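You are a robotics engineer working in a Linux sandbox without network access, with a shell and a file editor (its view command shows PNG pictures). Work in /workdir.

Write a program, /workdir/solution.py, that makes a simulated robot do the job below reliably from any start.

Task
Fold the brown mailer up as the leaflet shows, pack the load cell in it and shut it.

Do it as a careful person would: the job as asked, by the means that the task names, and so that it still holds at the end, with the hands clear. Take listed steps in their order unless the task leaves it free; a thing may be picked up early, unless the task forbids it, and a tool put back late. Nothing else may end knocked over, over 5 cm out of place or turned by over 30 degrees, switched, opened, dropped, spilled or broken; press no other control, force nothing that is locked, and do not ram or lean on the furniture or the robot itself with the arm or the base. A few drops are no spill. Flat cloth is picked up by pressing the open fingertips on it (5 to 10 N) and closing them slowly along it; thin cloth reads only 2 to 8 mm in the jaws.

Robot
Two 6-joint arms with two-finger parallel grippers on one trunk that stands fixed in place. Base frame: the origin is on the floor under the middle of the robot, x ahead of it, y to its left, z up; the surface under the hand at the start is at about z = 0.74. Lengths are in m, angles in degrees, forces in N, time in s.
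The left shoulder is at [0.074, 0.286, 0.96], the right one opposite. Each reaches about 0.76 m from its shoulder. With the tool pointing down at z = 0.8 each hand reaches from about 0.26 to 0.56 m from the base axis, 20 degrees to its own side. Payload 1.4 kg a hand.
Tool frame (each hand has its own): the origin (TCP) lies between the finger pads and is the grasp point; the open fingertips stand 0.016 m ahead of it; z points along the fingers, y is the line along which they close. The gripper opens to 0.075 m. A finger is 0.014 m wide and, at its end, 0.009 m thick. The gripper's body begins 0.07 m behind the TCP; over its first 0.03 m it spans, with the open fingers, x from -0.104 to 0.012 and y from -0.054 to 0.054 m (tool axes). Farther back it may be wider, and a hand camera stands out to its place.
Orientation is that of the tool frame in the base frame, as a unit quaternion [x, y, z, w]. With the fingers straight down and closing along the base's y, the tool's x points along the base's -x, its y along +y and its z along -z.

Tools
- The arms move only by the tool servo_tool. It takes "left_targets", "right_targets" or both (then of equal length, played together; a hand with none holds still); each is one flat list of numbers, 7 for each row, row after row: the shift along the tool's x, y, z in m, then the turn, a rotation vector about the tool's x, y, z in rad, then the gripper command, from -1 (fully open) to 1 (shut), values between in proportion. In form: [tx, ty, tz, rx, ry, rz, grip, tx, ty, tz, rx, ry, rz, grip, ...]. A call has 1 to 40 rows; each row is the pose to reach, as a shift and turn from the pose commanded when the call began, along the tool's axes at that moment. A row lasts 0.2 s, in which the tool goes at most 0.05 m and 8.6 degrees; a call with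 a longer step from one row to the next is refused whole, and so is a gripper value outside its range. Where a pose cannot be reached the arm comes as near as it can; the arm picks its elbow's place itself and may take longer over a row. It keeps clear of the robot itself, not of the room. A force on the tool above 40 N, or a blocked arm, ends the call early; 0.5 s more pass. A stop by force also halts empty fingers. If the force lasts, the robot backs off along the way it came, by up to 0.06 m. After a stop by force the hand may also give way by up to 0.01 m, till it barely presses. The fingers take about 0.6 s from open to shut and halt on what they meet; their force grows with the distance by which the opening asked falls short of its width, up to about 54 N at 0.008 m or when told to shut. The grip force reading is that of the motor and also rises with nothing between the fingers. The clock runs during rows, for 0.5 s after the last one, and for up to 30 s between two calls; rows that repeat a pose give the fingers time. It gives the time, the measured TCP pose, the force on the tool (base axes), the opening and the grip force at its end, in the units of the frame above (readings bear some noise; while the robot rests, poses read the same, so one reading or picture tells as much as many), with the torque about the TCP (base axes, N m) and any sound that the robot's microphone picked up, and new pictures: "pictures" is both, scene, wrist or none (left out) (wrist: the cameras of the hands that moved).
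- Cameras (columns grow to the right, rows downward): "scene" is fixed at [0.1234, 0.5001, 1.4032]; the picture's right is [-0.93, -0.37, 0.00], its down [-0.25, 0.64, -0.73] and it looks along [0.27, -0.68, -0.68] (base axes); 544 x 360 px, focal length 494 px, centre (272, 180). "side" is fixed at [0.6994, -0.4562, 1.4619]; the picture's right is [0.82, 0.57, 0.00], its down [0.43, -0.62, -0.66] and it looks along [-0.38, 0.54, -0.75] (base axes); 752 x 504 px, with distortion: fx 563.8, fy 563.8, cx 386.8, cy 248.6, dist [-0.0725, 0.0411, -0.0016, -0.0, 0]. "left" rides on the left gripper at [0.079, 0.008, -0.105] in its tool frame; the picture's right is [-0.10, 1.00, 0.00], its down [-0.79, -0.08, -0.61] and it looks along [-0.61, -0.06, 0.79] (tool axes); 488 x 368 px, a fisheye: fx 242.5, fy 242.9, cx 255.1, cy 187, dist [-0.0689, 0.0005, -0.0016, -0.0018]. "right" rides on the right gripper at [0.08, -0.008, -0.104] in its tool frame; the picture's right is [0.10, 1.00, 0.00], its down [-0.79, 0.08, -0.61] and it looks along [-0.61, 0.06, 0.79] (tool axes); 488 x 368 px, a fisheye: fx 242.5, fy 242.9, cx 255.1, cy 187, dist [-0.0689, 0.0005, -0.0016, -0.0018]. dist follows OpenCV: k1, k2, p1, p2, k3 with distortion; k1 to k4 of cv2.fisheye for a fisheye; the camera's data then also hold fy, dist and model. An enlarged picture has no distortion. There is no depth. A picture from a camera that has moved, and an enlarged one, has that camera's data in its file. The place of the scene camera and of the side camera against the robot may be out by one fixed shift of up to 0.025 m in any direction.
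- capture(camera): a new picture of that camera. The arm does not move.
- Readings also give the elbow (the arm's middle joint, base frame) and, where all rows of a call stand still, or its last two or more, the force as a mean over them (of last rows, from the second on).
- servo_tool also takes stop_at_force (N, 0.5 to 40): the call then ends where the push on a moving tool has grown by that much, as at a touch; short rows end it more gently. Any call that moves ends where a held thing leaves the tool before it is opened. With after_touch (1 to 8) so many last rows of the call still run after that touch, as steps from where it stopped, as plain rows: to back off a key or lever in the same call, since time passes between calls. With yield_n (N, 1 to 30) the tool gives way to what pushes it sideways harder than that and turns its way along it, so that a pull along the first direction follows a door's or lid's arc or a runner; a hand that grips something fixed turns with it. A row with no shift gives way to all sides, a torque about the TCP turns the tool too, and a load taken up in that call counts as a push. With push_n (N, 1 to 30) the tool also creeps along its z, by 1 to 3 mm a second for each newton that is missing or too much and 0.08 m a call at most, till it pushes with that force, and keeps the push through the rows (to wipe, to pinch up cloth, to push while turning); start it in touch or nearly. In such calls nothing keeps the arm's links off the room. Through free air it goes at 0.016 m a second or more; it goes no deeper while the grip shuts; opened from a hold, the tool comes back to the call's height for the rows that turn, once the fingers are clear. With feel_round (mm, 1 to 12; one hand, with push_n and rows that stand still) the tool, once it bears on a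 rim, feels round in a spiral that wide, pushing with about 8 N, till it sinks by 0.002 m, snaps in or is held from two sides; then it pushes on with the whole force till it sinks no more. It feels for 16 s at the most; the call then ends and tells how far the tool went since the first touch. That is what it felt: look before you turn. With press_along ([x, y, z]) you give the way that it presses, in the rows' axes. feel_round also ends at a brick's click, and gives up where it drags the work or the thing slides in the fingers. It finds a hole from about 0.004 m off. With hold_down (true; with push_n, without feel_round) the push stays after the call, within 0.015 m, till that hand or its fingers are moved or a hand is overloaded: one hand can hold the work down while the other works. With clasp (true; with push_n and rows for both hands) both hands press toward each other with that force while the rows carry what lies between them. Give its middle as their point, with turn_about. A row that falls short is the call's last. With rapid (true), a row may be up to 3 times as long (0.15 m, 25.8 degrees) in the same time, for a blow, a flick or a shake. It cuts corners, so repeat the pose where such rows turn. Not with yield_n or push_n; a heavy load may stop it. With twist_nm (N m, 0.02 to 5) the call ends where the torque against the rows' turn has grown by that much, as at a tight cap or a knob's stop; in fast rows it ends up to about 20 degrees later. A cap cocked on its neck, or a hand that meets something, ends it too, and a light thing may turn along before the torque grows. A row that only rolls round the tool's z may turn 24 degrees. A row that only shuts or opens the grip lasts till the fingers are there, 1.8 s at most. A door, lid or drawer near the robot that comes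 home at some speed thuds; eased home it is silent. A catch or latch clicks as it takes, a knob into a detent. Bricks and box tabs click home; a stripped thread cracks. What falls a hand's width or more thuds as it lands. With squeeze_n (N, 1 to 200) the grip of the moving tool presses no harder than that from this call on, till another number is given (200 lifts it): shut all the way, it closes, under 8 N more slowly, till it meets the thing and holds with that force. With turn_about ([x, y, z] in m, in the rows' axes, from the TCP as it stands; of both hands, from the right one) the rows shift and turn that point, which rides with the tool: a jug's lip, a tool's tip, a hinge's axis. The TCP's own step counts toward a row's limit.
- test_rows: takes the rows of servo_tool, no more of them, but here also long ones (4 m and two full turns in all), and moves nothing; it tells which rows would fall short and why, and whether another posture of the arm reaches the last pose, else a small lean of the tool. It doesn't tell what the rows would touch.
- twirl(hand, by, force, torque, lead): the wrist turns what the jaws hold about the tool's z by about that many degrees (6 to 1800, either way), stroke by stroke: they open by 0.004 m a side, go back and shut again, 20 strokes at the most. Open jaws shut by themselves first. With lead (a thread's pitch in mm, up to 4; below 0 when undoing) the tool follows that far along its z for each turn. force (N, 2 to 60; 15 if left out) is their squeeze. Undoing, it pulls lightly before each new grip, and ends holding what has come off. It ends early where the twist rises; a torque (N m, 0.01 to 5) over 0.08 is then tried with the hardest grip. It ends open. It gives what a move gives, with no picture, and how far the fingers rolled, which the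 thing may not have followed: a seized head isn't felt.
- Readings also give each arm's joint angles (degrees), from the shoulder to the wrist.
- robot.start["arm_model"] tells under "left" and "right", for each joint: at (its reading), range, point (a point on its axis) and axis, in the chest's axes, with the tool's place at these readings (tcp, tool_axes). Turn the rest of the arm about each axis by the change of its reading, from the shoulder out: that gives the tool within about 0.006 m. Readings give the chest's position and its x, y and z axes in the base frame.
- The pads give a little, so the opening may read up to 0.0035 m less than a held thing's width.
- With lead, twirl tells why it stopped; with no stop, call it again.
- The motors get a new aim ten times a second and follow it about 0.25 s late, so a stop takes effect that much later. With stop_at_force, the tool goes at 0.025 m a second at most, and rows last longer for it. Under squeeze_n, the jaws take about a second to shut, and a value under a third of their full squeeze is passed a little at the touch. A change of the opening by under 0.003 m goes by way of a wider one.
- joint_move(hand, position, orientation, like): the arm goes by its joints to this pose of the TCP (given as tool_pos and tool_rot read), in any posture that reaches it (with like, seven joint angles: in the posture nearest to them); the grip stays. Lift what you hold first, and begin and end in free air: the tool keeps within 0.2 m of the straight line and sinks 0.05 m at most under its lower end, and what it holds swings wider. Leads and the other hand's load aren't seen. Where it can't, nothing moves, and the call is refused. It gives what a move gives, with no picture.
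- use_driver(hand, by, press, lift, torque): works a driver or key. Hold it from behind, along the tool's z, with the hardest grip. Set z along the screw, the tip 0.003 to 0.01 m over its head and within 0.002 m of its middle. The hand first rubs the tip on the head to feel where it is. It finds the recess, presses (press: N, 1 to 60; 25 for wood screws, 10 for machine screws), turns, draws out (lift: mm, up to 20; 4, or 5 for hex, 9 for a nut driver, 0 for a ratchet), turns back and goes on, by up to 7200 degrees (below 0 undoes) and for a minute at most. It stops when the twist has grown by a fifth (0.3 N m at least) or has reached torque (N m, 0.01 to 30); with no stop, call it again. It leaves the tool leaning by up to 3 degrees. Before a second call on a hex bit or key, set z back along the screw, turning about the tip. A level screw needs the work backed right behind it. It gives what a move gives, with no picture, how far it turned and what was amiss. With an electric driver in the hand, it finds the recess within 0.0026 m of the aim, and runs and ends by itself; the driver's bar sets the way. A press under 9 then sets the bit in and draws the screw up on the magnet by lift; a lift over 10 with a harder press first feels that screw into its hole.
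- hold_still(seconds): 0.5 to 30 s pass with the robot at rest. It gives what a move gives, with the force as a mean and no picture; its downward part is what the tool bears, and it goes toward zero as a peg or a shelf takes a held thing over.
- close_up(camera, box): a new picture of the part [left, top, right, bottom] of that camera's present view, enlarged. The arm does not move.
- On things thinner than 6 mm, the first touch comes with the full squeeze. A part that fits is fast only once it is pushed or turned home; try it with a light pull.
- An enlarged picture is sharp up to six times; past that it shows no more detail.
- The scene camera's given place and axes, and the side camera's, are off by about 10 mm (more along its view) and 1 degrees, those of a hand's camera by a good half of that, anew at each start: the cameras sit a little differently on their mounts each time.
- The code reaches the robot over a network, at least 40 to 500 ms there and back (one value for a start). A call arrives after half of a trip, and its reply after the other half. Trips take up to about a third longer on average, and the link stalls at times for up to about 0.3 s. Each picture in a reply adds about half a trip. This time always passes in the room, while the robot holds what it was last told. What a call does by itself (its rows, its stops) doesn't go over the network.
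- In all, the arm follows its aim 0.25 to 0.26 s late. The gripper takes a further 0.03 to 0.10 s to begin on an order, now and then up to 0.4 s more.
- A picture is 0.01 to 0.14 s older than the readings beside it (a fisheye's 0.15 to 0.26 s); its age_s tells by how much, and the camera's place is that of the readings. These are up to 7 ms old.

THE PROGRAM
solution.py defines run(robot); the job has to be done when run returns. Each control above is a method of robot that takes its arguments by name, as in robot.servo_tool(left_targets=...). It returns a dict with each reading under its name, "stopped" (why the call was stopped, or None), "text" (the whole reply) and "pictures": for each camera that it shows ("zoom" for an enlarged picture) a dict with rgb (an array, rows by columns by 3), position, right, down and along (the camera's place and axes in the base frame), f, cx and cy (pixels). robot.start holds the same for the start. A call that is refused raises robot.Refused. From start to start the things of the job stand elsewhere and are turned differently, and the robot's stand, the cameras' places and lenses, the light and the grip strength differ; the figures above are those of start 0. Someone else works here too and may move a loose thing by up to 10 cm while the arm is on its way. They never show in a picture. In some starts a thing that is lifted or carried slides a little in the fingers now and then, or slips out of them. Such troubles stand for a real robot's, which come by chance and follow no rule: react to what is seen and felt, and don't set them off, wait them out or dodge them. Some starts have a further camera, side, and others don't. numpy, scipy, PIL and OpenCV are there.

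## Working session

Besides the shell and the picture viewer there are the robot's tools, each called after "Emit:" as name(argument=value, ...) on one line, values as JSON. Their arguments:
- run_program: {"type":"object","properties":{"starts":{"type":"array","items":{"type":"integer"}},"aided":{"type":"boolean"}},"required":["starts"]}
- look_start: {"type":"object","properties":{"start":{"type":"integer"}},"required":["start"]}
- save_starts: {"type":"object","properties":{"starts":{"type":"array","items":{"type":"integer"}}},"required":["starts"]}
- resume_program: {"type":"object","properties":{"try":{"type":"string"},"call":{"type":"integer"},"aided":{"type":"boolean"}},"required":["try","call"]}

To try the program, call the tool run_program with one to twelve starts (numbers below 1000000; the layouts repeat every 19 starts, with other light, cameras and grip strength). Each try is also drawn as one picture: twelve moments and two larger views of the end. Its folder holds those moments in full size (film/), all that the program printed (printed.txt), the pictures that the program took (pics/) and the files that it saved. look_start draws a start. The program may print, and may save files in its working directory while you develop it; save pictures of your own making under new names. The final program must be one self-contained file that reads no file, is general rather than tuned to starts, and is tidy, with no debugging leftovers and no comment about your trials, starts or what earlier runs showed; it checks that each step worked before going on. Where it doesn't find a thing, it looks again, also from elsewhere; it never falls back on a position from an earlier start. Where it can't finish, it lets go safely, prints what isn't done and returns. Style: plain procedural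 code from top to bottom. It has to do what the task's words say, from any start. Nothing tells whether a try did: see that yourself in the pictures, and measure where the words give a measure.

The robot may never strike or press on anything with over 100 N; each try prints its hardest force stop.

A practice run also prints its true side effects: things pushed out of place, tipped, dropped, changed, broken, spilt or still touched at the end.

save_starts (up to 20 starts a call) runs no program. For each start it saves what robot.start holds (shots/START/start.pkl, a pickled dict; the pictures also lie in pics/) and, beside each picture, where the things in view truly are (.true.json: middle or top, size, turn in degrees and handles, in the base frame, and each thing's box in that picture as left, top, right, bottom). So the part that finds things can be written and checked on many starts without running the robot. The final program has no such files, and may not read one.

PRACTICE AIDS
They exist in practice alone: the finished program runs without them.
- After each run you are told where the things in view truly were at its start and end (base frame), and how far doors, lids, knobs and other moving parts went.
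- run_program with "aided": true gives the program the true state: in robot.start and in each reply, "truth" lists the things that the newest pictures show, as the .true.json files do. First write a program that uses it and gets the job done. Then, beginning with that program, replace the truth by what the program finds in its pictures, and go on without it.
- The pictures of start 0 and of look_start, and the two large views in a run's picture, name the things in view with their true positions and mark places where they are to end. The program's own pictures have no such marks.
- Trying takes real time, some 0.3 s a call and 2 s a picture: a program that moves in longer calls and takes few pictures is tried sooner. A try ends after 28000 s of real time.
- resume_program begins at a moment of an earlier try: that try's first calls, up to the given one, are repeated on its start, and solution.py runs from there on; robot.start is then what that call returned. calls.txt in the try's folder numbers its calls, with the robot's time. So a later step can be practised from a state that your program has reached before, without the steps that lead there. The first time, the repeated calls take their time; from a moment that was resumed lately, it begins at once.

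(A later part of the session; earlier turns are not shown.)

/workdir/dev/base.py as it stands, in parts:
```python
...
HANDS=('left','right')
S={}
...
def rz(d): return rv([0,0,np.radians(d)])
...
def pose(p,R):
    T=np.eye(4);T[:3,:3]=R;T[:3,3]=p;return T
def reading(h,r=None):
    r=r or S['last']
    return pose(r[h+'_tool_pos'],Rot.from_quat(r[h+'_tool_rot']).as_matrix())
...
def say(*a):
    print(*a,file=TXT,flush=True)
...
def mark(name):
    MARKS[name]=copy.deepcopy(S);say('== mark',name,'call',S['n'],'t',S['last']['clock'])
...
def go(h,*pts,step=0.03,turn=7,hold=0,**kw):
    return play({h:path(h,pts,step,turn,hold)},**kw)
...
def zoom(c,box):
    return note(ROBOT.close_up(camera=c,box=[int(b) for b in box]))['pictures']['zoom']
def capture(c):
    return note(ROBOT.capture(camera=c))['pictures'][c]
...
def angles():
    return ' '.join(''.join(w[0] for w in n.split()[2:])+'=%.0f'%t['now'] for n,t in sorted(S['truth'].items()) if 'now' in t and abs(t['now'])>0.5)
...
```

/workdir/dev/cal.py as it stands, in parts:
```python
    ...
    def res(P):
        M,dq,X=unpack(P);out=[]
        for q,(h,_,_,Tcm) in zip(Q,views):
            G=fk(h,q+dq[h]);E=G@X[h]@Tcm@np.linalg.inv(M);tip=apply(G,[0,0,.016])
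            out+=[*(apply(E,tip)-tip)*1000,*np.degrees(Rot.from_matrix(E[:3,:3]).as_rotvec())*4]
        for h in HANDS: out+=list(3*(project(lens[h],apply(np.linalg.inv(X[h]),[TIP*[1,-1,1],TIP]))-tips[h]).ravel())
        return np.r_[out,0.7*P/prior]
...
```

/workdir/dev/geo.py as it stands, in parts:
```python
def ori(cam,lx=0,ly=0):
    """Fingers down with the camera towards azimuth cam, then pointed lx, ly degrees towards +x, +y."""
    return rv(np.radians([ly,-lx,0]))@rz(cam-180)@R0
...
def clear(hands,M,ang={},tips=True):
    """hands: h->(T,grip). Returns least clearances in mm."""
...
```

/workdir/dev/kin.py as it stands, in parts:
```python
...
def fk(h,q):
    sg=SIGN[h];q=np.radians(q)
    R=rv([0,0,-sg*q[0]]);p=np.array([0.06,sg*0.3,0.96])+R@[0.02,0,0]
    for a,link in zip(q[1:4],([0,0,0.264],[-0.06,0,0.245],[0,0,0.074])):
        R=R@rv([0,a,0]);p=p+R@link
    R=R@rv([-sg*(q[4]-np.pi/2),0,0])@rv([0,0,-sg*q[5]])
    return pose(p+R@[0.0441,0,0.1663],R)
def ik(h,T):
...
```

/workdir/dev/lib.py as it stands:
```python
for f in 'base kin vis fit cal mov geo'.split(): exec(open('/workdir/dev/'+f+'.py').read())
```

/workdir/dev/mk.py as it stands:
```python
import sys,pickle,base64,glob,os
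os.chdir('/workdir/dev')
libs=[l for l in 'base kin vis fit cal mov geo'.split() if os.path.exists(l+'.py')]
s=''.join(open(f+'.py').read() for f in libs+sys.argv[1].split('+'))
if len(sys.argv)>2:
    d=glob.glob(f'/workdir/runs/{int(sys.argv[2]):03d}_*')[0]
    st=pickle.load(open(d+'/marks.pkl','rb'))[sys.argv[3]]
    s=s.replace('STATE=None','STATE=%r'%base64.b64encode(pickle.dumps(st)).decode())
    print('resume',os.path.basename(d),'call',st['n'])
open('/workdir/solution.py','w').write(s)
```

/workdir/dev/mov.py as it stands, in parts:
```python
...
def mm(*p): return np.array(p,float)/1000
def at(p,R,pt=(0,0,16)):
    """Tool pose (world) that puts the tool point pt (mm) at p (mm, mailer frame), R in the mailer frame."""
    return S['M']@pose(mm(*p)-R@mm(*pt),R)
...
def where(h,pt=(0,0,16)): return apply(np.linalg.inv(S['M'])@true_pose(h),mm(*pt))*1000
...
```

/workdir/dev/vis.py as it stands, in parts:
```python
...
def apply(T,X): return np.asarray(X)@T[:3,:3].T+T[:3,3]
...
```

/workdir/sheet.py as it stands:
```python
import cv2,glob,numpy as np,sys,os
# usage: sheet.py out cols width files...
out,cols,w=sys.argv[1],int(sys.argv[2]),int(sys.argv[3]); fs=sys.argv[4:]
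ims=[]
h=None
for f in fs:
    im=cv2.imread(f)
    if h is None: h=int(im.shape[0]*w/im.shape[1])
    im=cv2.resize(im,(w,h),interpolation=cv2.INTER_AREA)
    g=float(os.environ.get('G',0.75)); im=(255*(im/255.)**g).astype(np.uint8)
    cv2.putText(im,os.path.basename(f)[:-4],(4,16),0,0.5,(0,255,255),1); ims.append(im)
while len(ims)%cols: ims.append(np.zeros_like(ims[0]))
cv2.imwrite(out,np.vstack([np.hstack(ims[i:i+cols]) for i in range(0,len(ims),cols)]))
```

```bash
cd /workdir; head -14 runs/013_start10/out.txt; ls runs/013_start10/pics/*.png | head -8; python3 sheet.py pics/a.png 3 488 $(ls runs/013_start10/pics/*.png | head -6)
```

```text
 right t 52.9 aim [ 30.  20. -12.] at [27.3 26.4  6.9] F [ 1.  -3.3  5.2] |  [0.402, 0.048, 0.741] -73.0 0
 left t 57.8 aim [-30. -99.  -3.] at [-29.9 -98.6   1.3] F [-0.1 -0.1  2.9] |  [0.402, 0.048, 0.741] -73.0 0
 left t 59.3 aim [-30. -84.  -1.] at [-30.7 -88.6   1.7] F [-1.2 -1.8  0.9] |  [0.402, 0.049, 0.741] -73.0 0
8 left t 60.5 aim [-30.  -82.8   5.4] at [-31.4 -88.2   2.7] F [-0.6 -1.4 -0.6] | fw=1 [0.403, 0.049, 0.741] -73.0 0
16 left t 61.8 aim [-30.  -80.9  10.5] at [-34.3 -86.    5.4] F [ 1.1  0.6 -2.3] | fw=2 [0.405, 0.051, 0.742] -75.0 0
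25 left t 63.1 aim [-30.  -78.1  15.8] at [-31.2 -77.5  14.3] F [-2.5 -1.3  1.5] | fw=1 [0.405, 0.051, 0.741] -75.0 0
35 left t 64.4 aim [-30.  -74.3  20.9] at [-31.6 -74.4  18.4] F [ 1.   0.5 -0.9] | fw=1 [0.405, 0.051, 0.741] -75.0 0
45 left t 65.6 aim [-30.  -69.7  25.2] at [-31.1 -69.1  23.3] F [ 1.6  1.3 -0.1] | fw=1 [0.405, 0.051, 0.741] -75.0 0
60 left t 67.1 aim [-30.  -62.7  31. ] at [-31.8 -64.7  27.6] F [ 0.7 -0.1 -1. ] | fw=1 [0.405, 0.051, 0.741] -75.0 0
  off left t 69.2 aim [ -30. -105.   12.] at [ -28.9 -104.4   13.1] F [-1.1 -0.6  0.7] | fw=1 [0.405, 0.051, 0.741] -75.0 0
(75, 0) left t 71.3 aim [-30.  -54.4  34.8] at [-31.  -54.9  33. ] F [ 3.9  0.9 -1.6] | fw=1 [0.405, 0.051, 0.741] -75.0 0
  off left t 73.6 aim [ -30. -105.   12.] at [ -28.1 -104.    13. ] F [-0.9  1.   0.1] | fw=1 [0.405, 0.051, 0.741] -75.0 0
(90, 0) left t 75.8 aim [-30.  -45.4  36.4] at [-32.  -46.3  33.9] F [-1.7 -1.5 -0.6] | fw=1 [0.405, 0.051, 0.741] -75.0 0
  off left t 78.3 aim [ -30. -105.   12.] at [ -27.3 -103.4   13.8] F [0.8 0.1 0.4] | fw=1 [0.405, 0.051, 0.741] -75.0 0
runs/013_start10/pics/030_left.png
runs/013_start10/pics/032_left.png
runs/013_start10/pics/033_left.png
runs/013_start10/pics/034_left.png
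runs/013_start10/pics/035_left.png
runs/013_start10/pics/037_left.png
runs/013_start10/pics/038_left.png
runs/013_start10/pics/039_left.png
```

View /workdir/pics/a.png

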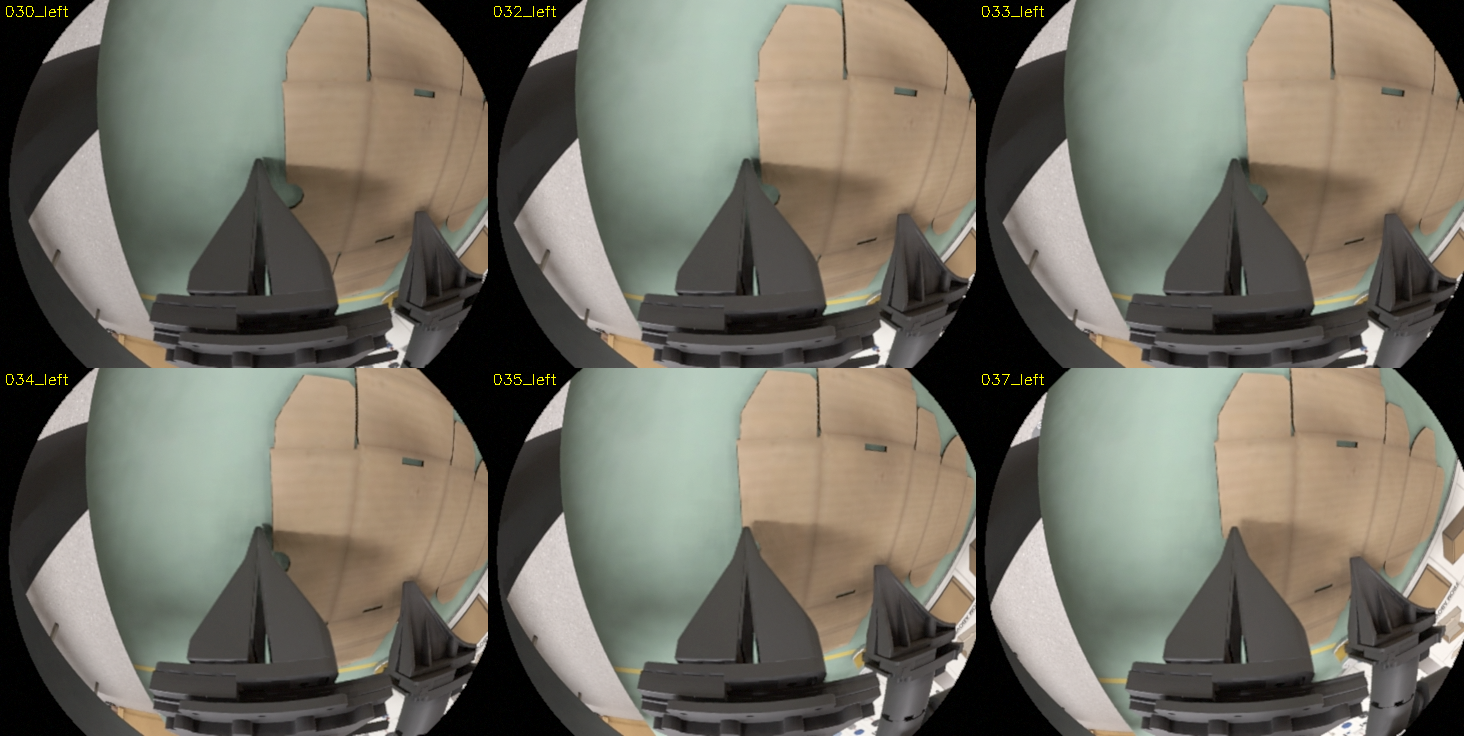

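```bash
cd /workdir/dev; cat > a7.py <<'E'
exec(open('/workdir/dev/lib.py').read())
import glob
def jac(h,q):
    T=fk(h,q);J=[]
    for k in range(6):
        B=fk(h,q+np.eye(6)[k]*1e-3);J.append([*(B[:3,3]-T[:3,3]),*Rot.from_matrix(B[:3,:3]@T[:3,:3].T).as_rotvec()])
    return np.array(J).T/np.radians(1e-3)
for h in HANDS:
  A=[];B=[]
  for d in sorted(glob.glob('../runs/0*/log.pkl'))[-5:]:
    for e in pickle.load(open(d,'rb')):
        r=e[1]
        if h+'_tool_pos' not in r: continue
        q=ik(h,reading(h,r))[0];qc=ik(h,e[2][h])[0]
        if np.abs(q-qc).max()>6: continue
        W=np.r_[r.get(h+'_mean force',r[h+'_wrist_force']),r[h+'_ft_torque']]
        A.append(np.radians(q-qc));B.append(jac(h,q).T@W)
  A=np.array(A);B=np.array(B)
  for k in range(6):
    c=np.polyfit(A[:,k],B[:,k],1);print(h,k,len(A),np.round(c,2).tolist(),'sd dq %.2f max %.2f tau sd %.2f res %.2f'%(np.degrees(A[:,k].std()),np.degrees(np.abs(A[:,k]).max()),B[:,k].std(),(B[:,k]-np.polyval(c,A[:,k])).std()))
E
python3 a7.py
```

```text
left 0 112 [60.23, 0.02] sd dq 0.45 max 2.46 tau sd 0.54 res 0.25
left 1 112 [73.22, 0.08] sd dq 0.92 max 2.48 tau sd 1.28 res 0.50
left 2 112 [63.32, 0.04] sd dq 0.41 max 0.93 tau sd 0.82 res 0.68
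left 3 112 [10.12, 0.14] sd dq 1.18 max 4.61 tau sd 0.54 res 0.50
left 4 112 [11.99, 0.0] sd dq 0.81 max 3.28 tau sd 0.24 res 0.16
left 5 112 [11.06, 0.01] sd dq 0.42 max 1.58 tau sd 0.11 res 0.08
right 0 114 [79.78, 0.23] sd dq 0.23 max 1.79 tau sd 0.46 res 0.33
right 1 114 [64.5, -0.22] sd dq 0.99 max 2.21 tau sd 1.18 res 0.38
right 2 114 [25.95, -0.46] sd dq 0.28 max 0.75 tau sd 0.54 res 0.52
right 3 114 [9.96, -0.01] sd dq 0.86 max 1.95 tau sd 0.36 res 0.33
right 4 114 [16.76, -0.07] sd dq 0.90 max 1.99 tau sd 0.29 res 0.12
right 5 114 [11.37, 0.04] sd dq 0.20 max 0.61 tau sd 0.07 res 0.06
```

```bash
cd /workdir/dev; cat >> mov.py <<'E'
STIFF=np.array([80,80,80,10,10,10.])
def jac(h,q,pt=(0,0,0)):
    T=fk(h,q);J=[]
    for k in range(6):
        B=fk(h,q+np.eye(6)[k]*1e-3);J.append(apply(B,mm(*pt))-apply(T,mm(*pt)))
    return np.array(J).T/np.radians(1e-3)
def cmd(h,p,R,pt=(0,0,17.5),F=(0,0,0)):
    """Command that brings tool point pt to p (mailer frame) and makes it push there with F."""
    q,m=ik(h,at(p,R,pt))
    q=q-S['dq'][h]+np.degrees(jac(h,q,pt).T@(S['M'][:3,:3]@F)/STIFF);C=fk(h,q)
    if ik(h,C)[1]<0.5 or m<-5: raise RuntimeError(f'out of reach {h} {q} {p}')
    return C
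def force(h,pt=(0,0,17.5)):
    q=ik(h,reading(h))[0];tau=STIFF*np.radians(ik(h,S['cmd'][h])[0]-q);w=1/np.array([1,1,1,.25,.25,.25])
    return S['M'][:3,:3].T@np.linalg.lstsq(jac(h,q,pt).T*w[:,None],tau*w,rcond=None)[0]
def rep(h,tag='',pt=(0,0,17.5)):
    t=S['truth']['brown mailer']
    say(tag,h[0],'t',S['last']['clock'],'at',where(h,pt),'F',force(h,pt),'|',angles(),'|',t['centre'],t['yaw'],t['tilt'])
E
cat > e6.py <<'E'
def arc(th,R,off=1.4):
    t=np.radians(th);return -44-R*np.cos(t)-off*np.sin(t),1.4+R*np.sin(t)-off*np.cos(t)
def main():
    H=ori(-90,-40,0);hp=(0,-7.5,17.5);x=22
    say(apply(pose([0,0,0],H),[hp,(0,7.5,17.5)]))
    h='right'
    go(h,(cmd(h,(x,25,60),H,hp),1),cmd(h,(x,25,10),H,hp));go(h,cmd(h,(x,25,2),H,hp),cmd(h,(x,25,3),H,hp,(0,0,-12)),step=.005,hold=1);rep(h,'',hp)
    h='left';pt=(0,7.5,17.5)
    say(clear({'right':(at((x,25,3),H,hp),1),'left':(at((x,-99,0),ori(180,5,5),pt),1)},S['M']))
    go(h,(cmd(h,(x,-99,60),ori(180,0,5),pt),1),cmd(h,(x,-99,12),ori(180,0,5),pt))
    go(h,cmd(h,(x,-99,0),ori(180,0,5),pt,(0,0,-2)),step=.005,hold=1,pictures='wrist');rep(h,'',pt)
    go(h,cmd(h,(x,-92.4,0),ori(180,0,5),pt,(0,6,-1)),step=.005,hold=1,pictures='wrist');rep(h,'',pt)
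    for th,f in ((4,1),(8,2),(16,3),(25,4),(35,4),(45,4)):
        t=np.radians(th)
        go(h,cmd(h,(x,*arc(th,48.4)),ori(180,0,5),pt,(0,6*np.cos(t)+f*np.sin(t),-6*np.sin(t)+f*np.cos(t))),step=.004,hold=1,pictures='wrist');rep(h,th,pt)
    go(h,cmd(h,(x,-105,25),ori(180,0,5),pt),step=.012,hold=1,pictures='wrist');rep(h,'  off',pt)
    mark('a')
E
python3 mk.py e6 8 cal
```

```text
resume 008_start10 call 16
```

Emit:
resume_program(try="008_start10", call=16, aided=true)

```text
start 10: the program ran to its end; ended at 71 s after 12 calls; force stops 0; side effects: cell box is still touched; picture: runs/014_start10/film.png
truly, at the start (base frame, m): brown mailer middle [0.4, 0.043, 0.741], turned -73.0 degrees; load cell middle [0.547, -0.141, 0.758], turned 27.0 degrees; brown mailer inside top [0.404, 0.044, 0.743], turned -73.0 degrees; brown mailer left front ear middle [0.31, 0.108, 0.741], turned to -0.0 degrees (shut 90.0, open 0.0); red cable nut middle [0.435, -0.377, 0.897], turned -90.0 degrees; brown mailer left outer wall middle [0.371, 0.137, 0.741], turned to -0.0 degrees (shut 90.0, open 0.0); cable bushing middle [0.435, -0.377, 0.881], turned -90.0 degrees; brown mailer left wall top middle [0.363, 0.163, 0.741], turned to -0.0 degrees (shut 90.0, open 0.0); brown mailer front wall middle [0.335, 0.023, 0.741], turned to 0.0 degrees (shut 90.0, open 0.0); blue head plate middle [0.435, -0.377, 0.869], turned -90.0 degrees; brown mailer left inner wall middle [0.355, 0.189, 0.741], turned to -0.0 degrees (shut 90.0, open 0.0); rubber middle [0.435, -0.377, 0.855], turned -90.0 degrees; neck disc middle [0.435, -0.377, 0.842], turned -90.0 degrees; brown mailer left back ear middle [0.438, 0.148, 0.741], turned to 0.0 degrees (shut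 90.0, open 0.0); rubber middle [0.435, -0.377, 0.83], turned -90.0 degrees; brown mailer back wall middle [0.466, 0.064, 0.741], turned to -0.0 degrees (shut 90.0, open 0.0)
truly, at the end (base frame, m): brown mailer middle [0.4, 0.043, 0.741], turned -73.0 degrees; load cell middle [0.547, -0.141, 0.758], turned 27.0 degrees; brown mailer inside top [0.404, 0.044, 0.743], turned -73.0 degrees; brown mailer back wall middle [0.466, 0.064, 0.741], turned to 0.0 degrees (shut 90.0, open 0.0); brown mailer right back ear middle [0.49, -0.021, 0.741], turned to 0.0 degrees (shut 90.0, open 0.0); brown mailer right outer wall middle [0.429, -0.05, 0.741], turned to 0.0 degrees (shut 90.0, open 0.0); brown mailer front wall middle [0.335, 0.023, 0.742], turned to -0.0 degrees (shut 90.0, open 0.0); brown mailer right wall top middle [0.438, -0.077, 0.742], turned to -0.0 degrees (shut 90.0, open 0.0); brown mailer right front ear middle [0.363, -0.061, 0.742], turned to 0.0 degrees (shut 90.0, open 0.0); brown mailer lid middle [0.529, 0.083, 0.742], turned to -0.0 degrees (shut 90.0, open 0.0); brown mailer right lid wing middle [0.553, 0.008, 0.742], turned to 0.0 degrees (shut 90.0, open 0.0); brown mailer left front ear middle [0.31, 0.108, 0.742], turned to -0.0 degrees (shut 90.0, open 0.0); brown mailer left back ear middle [0.438, 0.148, 0.742], turned to 0.0 degrees (shut 90.0, open 0.0); brown mailer right inner wall middle [0.446, -0.103, 0.742], turned to -0.0 degrees (shut 90.0, open 0.0); brown mailer left outer wall middle [0.371, 0.137, 0.742], turned to 0.0 degrees (shut 90.0, open 0.0); brown mailer left lid wing middle [0.506, 0.159, 0.742], turned to -0.0 degrees (shut 90.0, open 0.0)
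truly, parts that move: brown mailer left front ear turns from 90 (shut) to 0 (open) degrees: -0 at the start, -0 to -0 on the way, -0 at the end; brown mailer left outer wall turns from 90 (shut) to 0 (open) degrees: -0 at the start, -0 to -0 on the way, 0 at the end; brown mailer left wall top turns from 90 (shut) to 0 (open) degrees: -0 at the start, -0 to -0 on the way, -0 at the end; brown mailer front wall turns from 90 (shut) to 0 (open) degrees: 0 at the start, 0 to 0 on the way, -0 at the end; brown mailer left inner wall turns from 90 (shut) to 0 (open) degrees: -0 at the start, -0 to -0 on the way, -0 at the end; brown mailer left back ear turns from 90 (shut) to 0 (open) degrees: 0 at the start, 0 to 0 on the way, 0 at the end; brown mailer back wall turns from 90 (shut) to 0 (open) degrees: -0 at the start, -0 to -0 on the way, 0 at the end; brown mailer right back ear turns from 90 (shut) to 0 (open) degrees: 0 at the start, 0 to 0 on the way, 0 at the end
```

```bash
cd /workdir; cat > last.sh <<'E'
#!/bin/bash
# last.sh [glob of pics] [cols] [width]
d=$(ls -d runs/0* | tail -1); cat $d/out.txt | cut -c1-260
[ -n "$1" ] && python3 sheet.py pics/a.png ${2:-4} ${3:-366} $(ls $d/pics/$1.png)
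E
chmod +x last.sh; ./last.sh '*left' 3 488
```

```text
[[ -5.5   0.  -18.2]
 [-17.   -0.   -8.6]]
 r t 55.0 at [27.  26.2 -2.6] F [ -0.8  -0.2 -10.8] |  | [0.4, 0.043, 0.741] -73.0 0
{'rreach': 46, 'rdeck': 140, 'rtable': 25, 'r_back': 22, 'lreach': 54, 'ldeck': 33, 'ltable': 29, 'l_front': 29, 'hands': -14}
!! left hand out of reach, approached as far as the arm can row 11 (row 11: the arm would meet the other arm; short by 0.01 m and 2.0 degrees)
 l t 59.5 at [-14.7 -93.8  60.4] F [  1.7   2.6 -27. ] |  | [0.4, 0.043, 0.741] -73.0 0
 l t 62.1 at [-16.  -53.9  67. ] F [  2.7   5.2 -24.5] |  | [0.4, 0.043, 0.741] -73.0 0
4 l t 63.6 at [-15.5 -53.   68.9] F [  2.7   4.9 -22.1] |  | [0.4, 0.043, 0.741] -73.0 0
!! left hand out of reach, approached as far as the arm can row 2 (row 2: the arm would meet the other arm; short by 0.005 m and 0.0 degrees)
8 l t 64.7 at [-15.5 -53.   68.9] F [  2.7   4.7 -20. ] |  | [0.4, 0.043, 0.741] -73.0 0
!! left hand out of reach, approached as far as the arm can row 2 (row 2: the arm would meet the other arm; short by 0.006 m and 0.0 degrees)
16 l t 65.8 at [-15.5 -53.   69. ] F [  2.6   4.5 -17.2] |  | [0.4, 0.043, 0.741] -73.0 0
!! left hand out of reach, approached as far as the arm can row 2 (row 2: the arm would meet the other arm; short by 0.006 m and 0.0 degrees)
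25 l t 66.9 at [-15.5 -52.9  69. ] F [  2.4   4.6 -14.3] |  | [0.4, 0.043, 0.741] -73.0 0
35 l t 68.2 at [-16.2 -51.1  71.1] F [  2.2   4.4 -13.3] |  | [0.4, 0.043, 0.741] -73.0 0
!! left hand out of reach, approached as far as the arm can row 2 (row 2: the arm would meet the other arm; short by 0.004 m and 1.0 degrees)
45 l t 69.3 at [-16.2 -51.1  71.1] F [  2.    4.3 -12. ] |  | [0.4, 0.043, 0.741] -73.0 0
!! left hand out of reach, approached as far as the arm can row 6 (row 6: the arm would meet the other arm; short by 0.005 m and 1.0 degrees)
  off l t 71.2 at [ -11.6 -106.6   62.1] F [  1.4   2.  -14.7] |  | [0.4, 0.043, 0.741] -73.0 0
== mark a call 28 t 71.2
== mark end call 28 t 71.2
```

```bash
cd /workdir/dev; cat > a8.py <<'E'
exec(open('/workdir/dev/lib.py').read())
for z in (0.74,0.79,0.90):
  for cam in (0,180,90):
    row=[]
    for r in (.2,.25,.3,.35,.4,.45,.5,.55,.6,.65,.7):
        ok=[]
        for t in range(-60,91,2):
            R=ori(cam,t,0);T=pose(np.array([.06+r,.3,z])-R@[0,0,.0175],R)
            q,m=ik('left',T)
            if m>2: ok.append(t)
        row.append('%.2f:%s'%(r,'%d..%d'%(ok[0],ok[-1]) if ok else '-'))
    print(z,cam,' '.join(row))
E
python3 a8.py; python3 - <<'E'
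import json,glob,numpy as np
for s in range(19):
    T={}
    for f in glob.glob(f'/workdir/shots/{s}/pics/*.true.json'):
        d=json.load(open(f))
        for t in (d if isinstance(d,list) else d.get('things',d.get('truth'))): T[t['name']]=t
    g=lambda n:np.round(T[n]['centre'][:2],3).tolist() if n in T else None
    print(s,g('brown mailer'),T['brown mailer']['yaw'],g('load cell'),g('cracked rubber'))
E
```

```text
0.74 0 0.20:- 0.25:- 0.30:- 0.35:- 0.40:- 0.45:- 0.50:- 0.55:- 0.60:- 0.65:- 0.70:-
0.74 180 0.20:-58..28 0.25:-46..40 0.30:-38..54 0.35:-28..60 0.40:-18..64 0.45:-8..70 0.50:4..74 0.55:14..80 0.60:26..88 0.65:38..90 0.70:50..90
0.74 90 0.20:-58..22 0.25:-50..32 0.30:-42..48 0.35:-32..54 0.40:-24..60 0.45:-16..66 0.50:-6..72 0.55:6..78 0.60:16..86 0.65:28..90 0.70:42..90
0.79 0 0.20:- 0.25:- 0.30:- 0.35:- 0.40:- 0.45:- 0.50:- 0.55:- 0.60:- 0.65:- 0.70:-
0.79 180 0.20:-54..34 0.25:-42..44 0.30:-34..54 0.35:-24..66 0.40:-16..70 0.45:-6..74 0.50:6..78 0.55:16..84 0.60:28..90 0.65:38..90 0.70:50..90
0.79 90 0.20:-54..26 0.25:-44..36 0.30:-36..48 0.35:-28..60 0.40:-22..64 0.45:-14..70 0.50:-4..74 0.55:6..80 0.60:18..88 0.65:30..90 0.70:42..90
0.9 0 0.20:- 0.25:- 0.30:- 0.35:- 0.40:- 0.45:- 0.50:- 0.55:- 0.60:- 0.65:- 0.70:-
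0.9 180 0.20:-32..60 0.25:-26..64 0.30:-18..68 0.35:-12..78 0.40:-4..84 0.45:2..86 0.50:12..90 0.55:24..90 0.60:34..90 0.65:44..90 0.70:56..90
0.9 90 0.20:-30..54 0.25:-26..54 0.30:-20..60 0.35:-16..70 0.40:-10..78 0.45:-4..80 0.50:4..84 0.55:14..90 0.60:24..90 0.65:34..90 0.70:46..90
0 [0.294, -0.034] -102.0 [0.368, -0.214] [0.415, -0.337]
1 [0.427, 0.062] 29.0 [0.379, -0.207] [0.515, -0.287]
2 [0.384, -0.075] -61.0 [0.345, -0.251] [0.465, -0.337]
3 [0.433, 0.135] -142.0 [0.408, -0.113] None
4 [0.444, 0.128] 168.0 [0.586, 0.002] None
5 [0.508, 0.215] -124.0 [0.585, -0.058] None
6 [0.283, 0.232] -118.0 [0.393, -0.057] None
7 [0.331, 0.088] -96.0 [0.33, -0.127] [0.415, -0.187]
8 [0.351, 0.118] -61.0 [0.596, 0.008] None
9 [0.247, 0.026] -53.0 [0.415, -0.17] None
10 [0.4, 0.043] -73.0 [0.547, -0.141] None
11 [0.316, 0.095] 161.0 [0.406, -0.132] None
12 [0.39, 0.06] -1.0 [0.379, -0.176] [0.515, -0.287]
13 [0.402, 0.144] 158.0 [0.577, -0.107] None
14 [0.245, 0.207] -67.0 [0.437, -0.001] None
15 [0.331, 0.099] -65.0 [0.564, 0.011] None
16 [0.356, 0.103] -56.0 [0.463, -0.094] None
17 [0.491, 0.187] 132.0 [0.59, -0.086] None
18 [0.419, 0.126] -120.0 [0.665, -0.032] None
```

```bash
cd /workdir/dev; cat > a9.py <<'E'
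exec(open('/workdir/dev/lib.py').read())
import itertools
S['dq']={h:np.zeros(6) for h in HANDS}
def low(R):
    c=np.array([(x,y,17.5) for x in(-7,0,7) for y in(-7.5,0,7.5)]);z=(c@R.T)[:,2];return c[z<z.min()+.6].mean(0)
def arc(th,R,off=1.4):
    t=np.radians(th);return -44-R*np.cos(t)-off*np.sin(t),1.4+R*np.sin(t)-off*np.cos(t)
for M in (pose([.4,.043,.74],rz(-73)),pose([.385,.06,.74],rz(-90))):
  S['M']=M;res=[]
  for x,wl in itertools.product((-22,22),(0,15,30)):
    W=[]
    for th,f,ly in ((0,(0,6,0),5),(40,(0,7,0),5),(115,(0,2,-3),25)):
        R=ori(180,wl,ly);pt=(7 if wl else 0,7.5,17.5)
        W.append((at((x,*arc(th,48 if th<50 else 36)),R,pt),cmd('left',(x,*arc(th,48 if th<50 else 36)),R,pt,f),th))
    for dx,cam,lx,ly in itertools.product((0,25,50),(-135,-90,-45,0),(-30,-45),(0,15,30)):
        R=ori(cam,lx,ly);pt=low(R);p=(x+dx,28,3)
        try: C=cmd('right',p,R,pt,(0,0,-12))
        except RuntimeError: continue
        c=[clear({'left':(w[k],1),'right':(H,1)},M,{'front':w[2]}) for w in W for k,H in((0,at(p,R,pt)),(1,C))]
        oth=min(v for k,v in [kv for d in c[::2] for kv in d.items()] if k[0]=='r')
        res.append((min(min(d['hands'] for d in c[:4]),oth*2),min(d['hands'] for d in c[4:]),oth,x,wl,dx,cam,lx,ly))
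  for dx in (0,25,50):
    for r in sorted([r for r in res if r[5]==dx],reverse=True)[:4]: print(r)
  print()
E
time python3 a9.py
```

```text
(22, 25, 20, 22, 30, 0, -45, -45, 0)
(10, 25, 5, -22, 30, 0, -45, -45, 0)
(8, 10, 20, 22, 30, 0, -90, -45, 0)
(8, 10, 20, -22, 30, 0, -90, -45, 0)
(40, 35, 20, 22, 30, 25, -45, -45, 0)
(39, 35, 20, -22, 30, 25, -45, -45, 0)
(28, 32, 19, 22, 30, 25, -90, -45, 15)
(28, 32, 19, -22, 30, 25, -90, -45, 15)
(40, 51, 20, 22, 30, 50, -45, -45, 0)
(40, 51, 20, -22, 30, 50, -45, -45, 0)
(40, 49, 20, 22, 30, 50, -90, -45, 0)
(40, 49, 20, -22, 30, 50, -90, -45, 0)

(19, 25, 20, 22, 30, 0, -45, -45, 0)
(12, 11, 6, 22, 30, 0, -90, -45, 30)
(11, 21, 20, 22, 15, 0, -45, -45, 0)
(10, 25, 5, -22, 30, 0, -45, -45, 0)
(36, 35, 20, 22, 30, 25, -45, -45, 0)
(36, 35, 20, -22, 30, 25, -45, -45, 0)
(28, 32, 19, 22, 30, 25, -90, -45, 15)
(28, 32, 19, -22, 30, 25, -90, -45, 15)
(40, 51, 20, 22, 30, 50, -45, -45, 0)
(40, 51, 20, -22, 30, 50, -45, -45, 0)
(40, 49, 20, 22, 30, 50, -90, -45, 0)
(40, 49, 20, -22, 30, 50, -90, -45, 0)

real	3m49.572s
user	3m49.419s
sys	0m0.189s
```

```bash
cd /workdir/dev; cat >> geo.py <<'E'
def low(R):
    c=np.array([(x,y,17.5) for x in(-7,0,7) for y in(-7.5,0,7.5)]);z=(c@R.T)[:,2];return c[z<z.min()+.6].mean(0)
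def hold(h,x,y,H,f=14):
    hp=low(H)
    go(h,(cmd(h,(x,y,70),H,hp),1),cmd(h,(x,y,12),H,hp));go(h,cmd(h,(x,y,2),H,hp),cmd(h,(x,y,3),H,hp,(0,0,-f)),step=.005,hold=1);rep(h,'hold',hp)
E
cat > e6.py <<'E'
def arc(th,R,off=1.4):
    t=np.radians(th);return -44-R*np.cos(t)-off*np.sin(t),1.4+R*np.sin(t)-off*np.cos(t)
def main():
    hold('right',47,28,ori(-45,-45,0));mark('hold')
    h='left';pt=(7,7.5,17.5);x=18;W=ori(180,25,5)
    go(h,(cmd(h,(x,-100,60),W,pt),1),cmd(h,(x,-100,12),W,pt))
    go(h,cmd(h,(x,-100,0),W,pt,(0,0,-2)),step=.005,hold=1,pictures='wrist');rep(h,'',pt)
    go(h,cmd(h,(x,-92.4,0),W,pt,(0,6,-1)),step=.005,hold=1,pictures='wrist');rep(h,'',pt)
    for th,f in ((4,1),(8,2),(16,3),(25,4),(35,4),(45,4)):
        t=np.radians(th)
        go(h,cmd(h,(x,*arc(th,48.4)),W,pt,(0,6*np.cos(t)+f*np.sin(t),-6*np.sin(t)+f*np.cos(t))),step=.004,hold=1,pictures='wrist');rep(h,th,pt)
    go(h,cmd(h,(x,-105,25),W,pt),step=.012,hold=1,pictures='wrist');rep(h,'  off',pt)
    mark('a')
E
python3 mk.py e6 8 cal
```

```text
resume 008_start10 call 16
```

Emit:
resume_program(try="008_start10", call=16, aided=true)

```text
start 10: the program ran to its end; ended at 74 s after 12 calls; force stops 0; side effects: cell box is still touched; picture: runs/015_start10/film.png
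truly, at the start (base frame, m): brown mailer middle [0.4, 0.043, 0.741], turned -73.0 degrees; load cell middle [0.547, -0.141, 0.758], turned 27.0 degrees; brown mailer inside top [0.404, 0.044, 0.743], turned -73.0 degrees; brown mailer left front ear middle [0.31, 0.108, 0.741], turned to -0.0 degrees (shut 90.0, open 0.0); red cable nut middle [0.435, -0.377, 0.897], turned -90.0 degrees; brown mailer left outer wall middle [0.371, 0.137, 0.741], turned to -0.0 degrees (shut 90.0, open 0.0); cable bushing middle [0.435, -0.377, 0.881], turned -90.0 degrees; brown mailer left wall top middle [0.363, 0.163, 0.741], turned to -0.0 degrees (shut 90.0, open 0.0); brown mailer front wall middle [0.335, 0.023, 0.741], turned to 0.0 degrees (shut 90.0, open 0.0); blue head plate middle [0.435, -0.377, 0.869], turned -90.0 degrees; brown mailer left inner wall middle [0.355, 0.189, 0.741], turned to -0.0 degrees (shut 90.0, open 0.0); rubber middle [0.435, -0.377, 0.855], turned -90.0 degrees; neck disc middle [0.435, -0.377, 0.842], turned -90.0 degrees; brown mailer left back ear middle [0.438, 0.148, 0.741], turned to 0.0 degrees (shut 90.0, open 0.0); rubber middle [0.435, -0.377, 0.83], turned -90.0 degrees; brown mailer back wall middle [0.466, 0.064, 0.741], turned to -0.0 degrees (shut 90.0, open 0.0)
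truly, at the end (base frame, m): brown mailer middle [0.401, 0.043, 0.741], turned -73.0 degrees; load cell middle [0.547, -0.141, 0.758], turned 27.0 degrees; brown mailer inside top [0.404, 0.045, 0.743], turned -73.0 degrees; brown mailer right back ear middle [0.491, -0.022, 0.741], turned to 0.0 degrees (shut 90.0, open 0.0); brown mailer right outer wall middle [0.429, -0.05, 0.741], turned to 0.0 degrees (shut 90.0, open 0.0); brown mailer front wall middle [0.336, 0.023, 0.742], turned to -0.0 degrees (shut 90.0, open 0.0); brown mailer back wall middle [0.466, 0.064, 0.741], turned to 0.0 degrees (shut 90.0, open 0.0); brown mailer right wall top middle [0.438, -0.077, 0.742], turned to -0.0 degrees (shut 90.0, open 0.0); brown mailer right front ear middle [0.363, -0.061, 0.742], turned to 0.0 degrees (shut 90.0, open 0.0); brown mailer right inner wall middle [0.445, -0.103, 0.742], turned to -0.0 degrees (shut 90.0, open 0.0); brown mailer right lid wing middle [0.553, 0.007, 0.742], turned to 0.0 degrees (shut 90.0, open 0.0); brown mailer lid middle [0.53, 0.083, 0.742], turned to -0.0 degrees (shut 90.0, open 0.0); brown mailer left front ear middle [0.311, 0.108, 0.742], turned to -0.0 degrees (shut 90.0, open 0.0); brown mailer left back ear middle [0.439, 0.148, 0.742], turned to 0.0 degrees (shut 90.0, open 0.0); brown mailer left outer wall middle [0.372, 0.137, 0.742], turned to 0.0 degrees (shut 90.0, open 0.0); brown mailer left lid wing middle [0.507, 0.159, 0.742], turned to -0.0 degrees (shut 90.0, open 0.0)
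truly, parts that move: brown mailer left front ear turns from 90 (shut) to 0 (open) degrees: -0 at the start, -0 to -0 on the way, -0 at the end; brown mailer left outer wall turns from 90 (shut) to 0 (open) degrees: -0 at the start, -0 to -0 on the way, 0 at the end; brown mailer left wall top turns from 90 (shut) to 0 (open) degrees: -0 at the start, -0 to -0 on the way, -0 at the end; brown mailer front wall turns from 90 (shut) to 0 (open) degrees: 0 at the start, 0 to 0 on the way, -0 at the end; brown mailer left inner wall turns from 90 (shut) to 0 (open) degrees: -0 at the start, -0 to -0 on the way, -0 at the end; brown mailer left back ear turns from 90 (shut) to 0 (open) degrees: 0 at the start, 0 to 0 on the way, 0 at the end; brown mailer back wall turns from 90 (shut) to 0 (open) degrees: -0 at the start, -0 to -0 on the way, 0 at the end; brown mailer right back ear turns from 90 (shut) to 0 (open) degrees: 0 at the start, 0 to 0 on the way, 0 at the end
```

```bash
cd /workdir; ./last.sh '*left' 3 488
```

```text
hold r t 55.4 at [51.2 27.5 -4.5] F [ -0.3  -0.1 -12. ] |  | [0.4, 0.043, 0.741] -73.0 0
== mark hold call 18 t 55.4
 l t 60.4 at [  12.2 -101.8    0. ] F [ 1.   0.5 -4. ] |  | [0.4, 0.043, 0.741] -73.0 0
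 l t 63.4 at [ 15.3 -85.8   2.2] F [ 0.6  5.  -2.3] |  | [0.4, 0.043, 0.741] -73.0 0
4 l t 64.8 at [ 23.7 -59.2  12.8] F [-0.4  0.5  1.6] |  | [0.401, 0.043, 0.741] -73.0 0
8 l t 66.1 at [ 27.5 -54.1  20. ] F [-0.4 -0.1  1.6] |  | [0.401, 0.043, 0.741] -73.0 0
16 l t 67.6 at [ 27.8 -50.2  27.9] F [-0.5 -0.1  1.7] |  | [0.401, 0.043, 0.741] -73.0 0
25 l t 69.1 at [ 27.3 -44.   36.2] F [-0.5 -0.3  1.6] |  | [0.401, 0.043, 0.741] -73.0 0
35 l t 70.4 at [ 23.2 -41.3  39.6] F [-0.4 -0.4  1.7] |  | [0.401, 0.043, 0.741] -73.0 0
45 l t 71.7 at [ 18.3 -38.9  41.5] F [-0.6 -0.5  1.9] |  | [0.401, 0.043, 0.741] -73.0 0
  off l t 73.8 at [  17.5 -102.6   24.7] F [-0.1 -0.4  0.5] |  | [0.401, 0.043, 0.741] -73.0 0
== mark a call 28 t 73.8
== mark end call 28 t 73.8
```

```bash
cd /workdir; python3 - <<'E'
import cv2,glob,numpy as np
fs=sorted(glob.glob('runs/015_start10/pics/*left.png'))[:3]
cv2.imwrite('pics/a.png',np.hstack([cv2.resize(cv2.imread(f)[100:240,190:340],None,fx=3.3,fy=3.3,interpolation=cv2.INTER_CUBIC) for f in fs]))
E
```

```text
(no output)
```

View /workdir/pics/a.png

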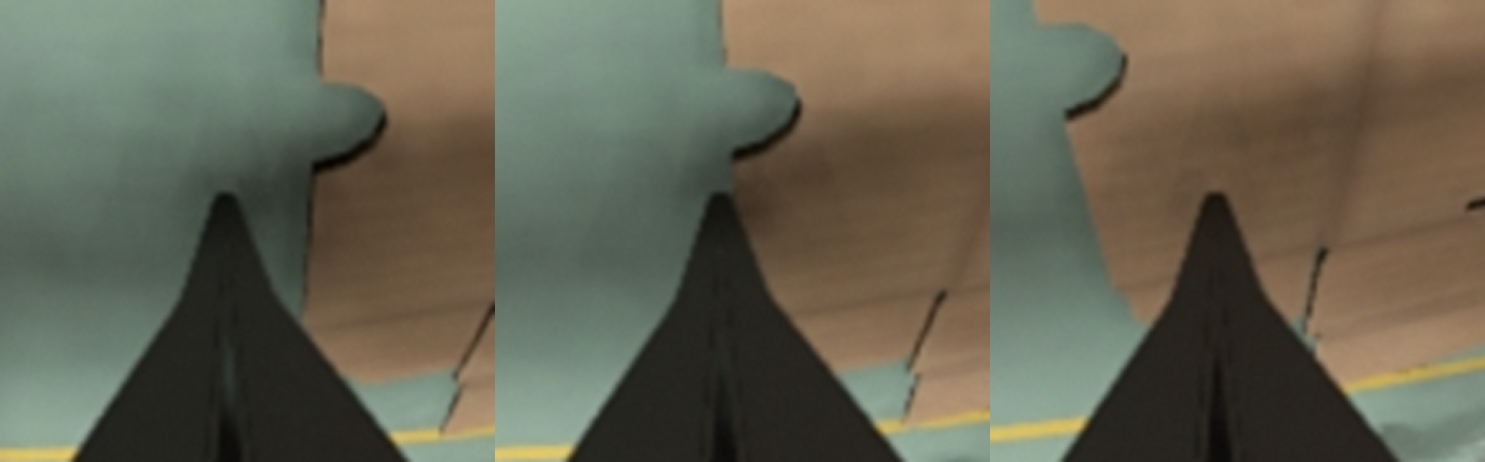

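```bash
cd /workdir/dev; cat > e7.py <<'E'
def arc(th,R,off=1.4):
    t=np.radians(th);return -44-R*np.cos(t)-off*np.sin(t),1.4+R*np.sin(t)-off*np.cos(t)
def main():
    h='left';x=-22
    trials=[(1,ori(180,0,3),(0,7.5,17.5),4,3),(1,ori(180,0,-3),(0,7.5,17.5),4,3),(1,ori(180,0,12),(0,7.5,17.5),4,3),(1,ori(180,15,3),(7,7.5,17.5),4,3),
            (0,ori(180,0,8),(0,-18.75,17.5),4,3),(1,ori(180,0,3),(0,7.5,17.5),7,3)]
    for g,W,pt,N,D in trials:
        say('trial',g,np.round(np.degrees(W[:2,2])),N,D)
        go(h,(cmd(h,(x,-102,25),W,pt),g),cmd(h,(x,-102,10),W,pt))
        go(h,cmd(h,(x,-102,0),W,pt,(0,0,-D)),step=.005,hold=1);rep(h,'',pt)
        go(h,cmd(h,(x,-92.4,0),W,pt,(0,N+2,-D)),step=.005,hold=2);rep(h,'',pt)
        zoom(h,[195,125,315,205])
        for z in (2,4,7,10):
            go(h,cmd(h,(x,-92.4,z),W,pt,(0,N+2,-D+z*.3)),step=.003,hold=1);rep(h,z,pt)
            capture(h) if z==10 else None
        say(angles())
        zoom(h,[195,125,315,205])
        go(h,cmd(h,(x,-102,25),W,pt),step=.012)
E
python3 - <<'E'
exec(open('/workdir/dev/lib.py').read())
S.update(pickle.load(open('../runs/015_start10/marks.pkl','rb'))['hold'])
H=ori(-45,-45,0)
for g,W,pt in [(1,ori(180,0,-3),(0,7.5,17.5)),(0,ori(180,0,8),(0,-18.75,17.5))]:
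    print(clear({'left':(cmd('left',(-22,-92,0),W,pt,(0,9,0)),g),'right':(S['cmd']['right'],1)},S['M'])['hands'])
E
python3 mk.py e7 15 hold
```

```text
4
0
resume 015_start10 call 18
```

```bash
cd /workdir/dev; sed -i "s/^    h='left';x=-22/    hold('right',66,34,ori(-45,-48,0),18);mark('hold');h='left';x=-22/" e7.py; python3 mk.py e7 8 cal
```

```text
resume 008_start10 call 16
```

Emit:
resume_program(try="008_start10", call=16, aided=true)

```text
start 10: the program ran to its end; ended at 134 s after 68 calls; force stops 0; side effects: cell box is still touched; picture: runs/016_start10/film.png
truly, at the start (base frame, m): brown mailer middle [0.4, 0.043, 0.741], turned -73.0 degrees; load cell middle [0.547, -0.141, 0.758], turned 27.0 degrees; brown mailer inside top [0.404, 0.044, 0.743], turned -73.0 degrees; brown mailer left front ear middle [0.31, 0.108, 0.741], turned to -0.0 degrees (shut 90.0, open 0.0); red cable nut middle [0.435, -0.377, 0.897], turned -90.0 degrees; brown mailer left outer wall middle [0.371, 0.137, 0.741], turned to -0.0 degrees (shut 90.0, open 0.0); cable bushing middle [0.435, -0.377, 0.881], turned -90.0 degrees; brown mailer left wall top middle [0.363, 0.163, 0.741], turned to -0.0 degrees (shut 90.0, open 0.0); brown mailer front wall middle [0.335, 0.023, 0.741], turned to 0.0 degrees (shut 90.0, open 0.0); blue head plate middle [0.435, -0.377, 0.869], turned -90.0 degrees; brown mailer left inner wall middle [0.355, 0.189, 0.741], turned to -0.0 degrees (shut 90.0, open 0.0); rubber middle [0.435, -0.377, 0.855], turned -90.0 degrees; neck disc middle [0.435, -0.377, 0.842], turned -90.0 degrees; brown mailer left back ear middle [0.438, 0.148, 0.741], turned to 0.0 degrees (shut 90.0, open 0.0); rubber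 middle [0.435, -0.377, 0.83], turned -90.0 degrees; brown mailer back wall middle [0.466, 0.064, 0.741], turned to -0.0 degrees (shut 90.0, open 0.0)
truly, at the end (base frame, m): brown mailer middle [0.417, 0.055, 0.742], turned -86.0 degrees; load cell middle [0.547, -0.141, 0.758], turned 27.0 degrees; brown mailer inside top [0.421, 0.056, 0.743], turned -86.0 degrees; brown mailer right back ear middle [0.489, -0.029, 0.742], turned to 1.4 degrees (shut 90.0, open 0.0); brown mailer right outer wall middle [0.423, -0.043, 0.742], turned to 1.1 degrees (shut 90.0, open 0.0); brown mailer right wall top middle [0.425, -0.07, 0.742], turned to -0.0 degrees (shut 90.0, open 0.0); brown mailer front wall middle [0.349, 0.051, 0.742], turned to 0.7 degrees (shut 90.0, open 0.0); brown mailer back wall middle [0.485, 0.06, 0.742], turned to 0.4 degrees (shut 90.0, open 0.0); brown mailer right inner wall middle [0.426, -0.097, 0.743], turned to -0.0 degrees (shut 90.0, open 0.0); brown mailer right lid wing middle [0.557, -0.015, 0.742], turned to 1.4 degrees (shut 90.0, open 0.0); brown mailer right front ear middle [0.356, -0.037, 0.742], turned to 0.3 degrees (shut 90.0, open 0.0); brown mailer lid middle [0.552, 0.064, 0.742], turned to -0.1 degrees (shut 90.0, open 0.0); brown mailer left front ear middle [0.344, 0.139, 0.742], turned to -0.0 degrees (shut 90.0, open 0.0); brown mailer left back ear middle [0.478, 0.148, 0.742], turned to -0.0 degrees (shut 90.0, open 0.0); brown mailer left outer wall middle [0.41, 0.153, 0.742], turned to 0.2 degrees (shut 90.0, open 0.0); brown mailer tuck flap middle [0.615, 0.068, 0.742], turned to -0.0 degrees (shut 90.0, open 0.0)
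truly, parts that move: brown mailer left front ear turns from 90 (shut) to 0 (open) degrees: -0 at the start, -0 to -0 on the way, -0 at the end; brown mailer left outer wall turns from 90 (shut) to 0 (open) degrees: -0 at the start, -0.2 to 0.2 on the way, 0.2 at the end; brown mailer left wall top turns from 90 (shut) to 0 (open) degrees: -0 at the start, -0 to -0 on the way, -0 at the end; brown mailer front wall turns from 90 (shut) to 0 (open) degrees: 0 at the start, 0 to 4.6 on the way, 0.7 at the end; brown mailer left inner wall turns from 90 (shut) to 0 (open) degrees: -0 at the start, -0 to -0 on the way, -0 at the end; brown mailer left back ear turns from 90 (shut) to 0 (open) degrees: 0 at the start, 0 to 0 on the way, -0 at the end; brown mailer back wall turns from 90 (shut) to 0 (open) degrees: -0 at the start, -0 to 0.7 on the way, 0.4 at the end; brown mailer right back ear turns from 90 (shut) to 0 (open) degrees: 0 at the start, 0 to 1.7 on the way, 1.4 at the end
```

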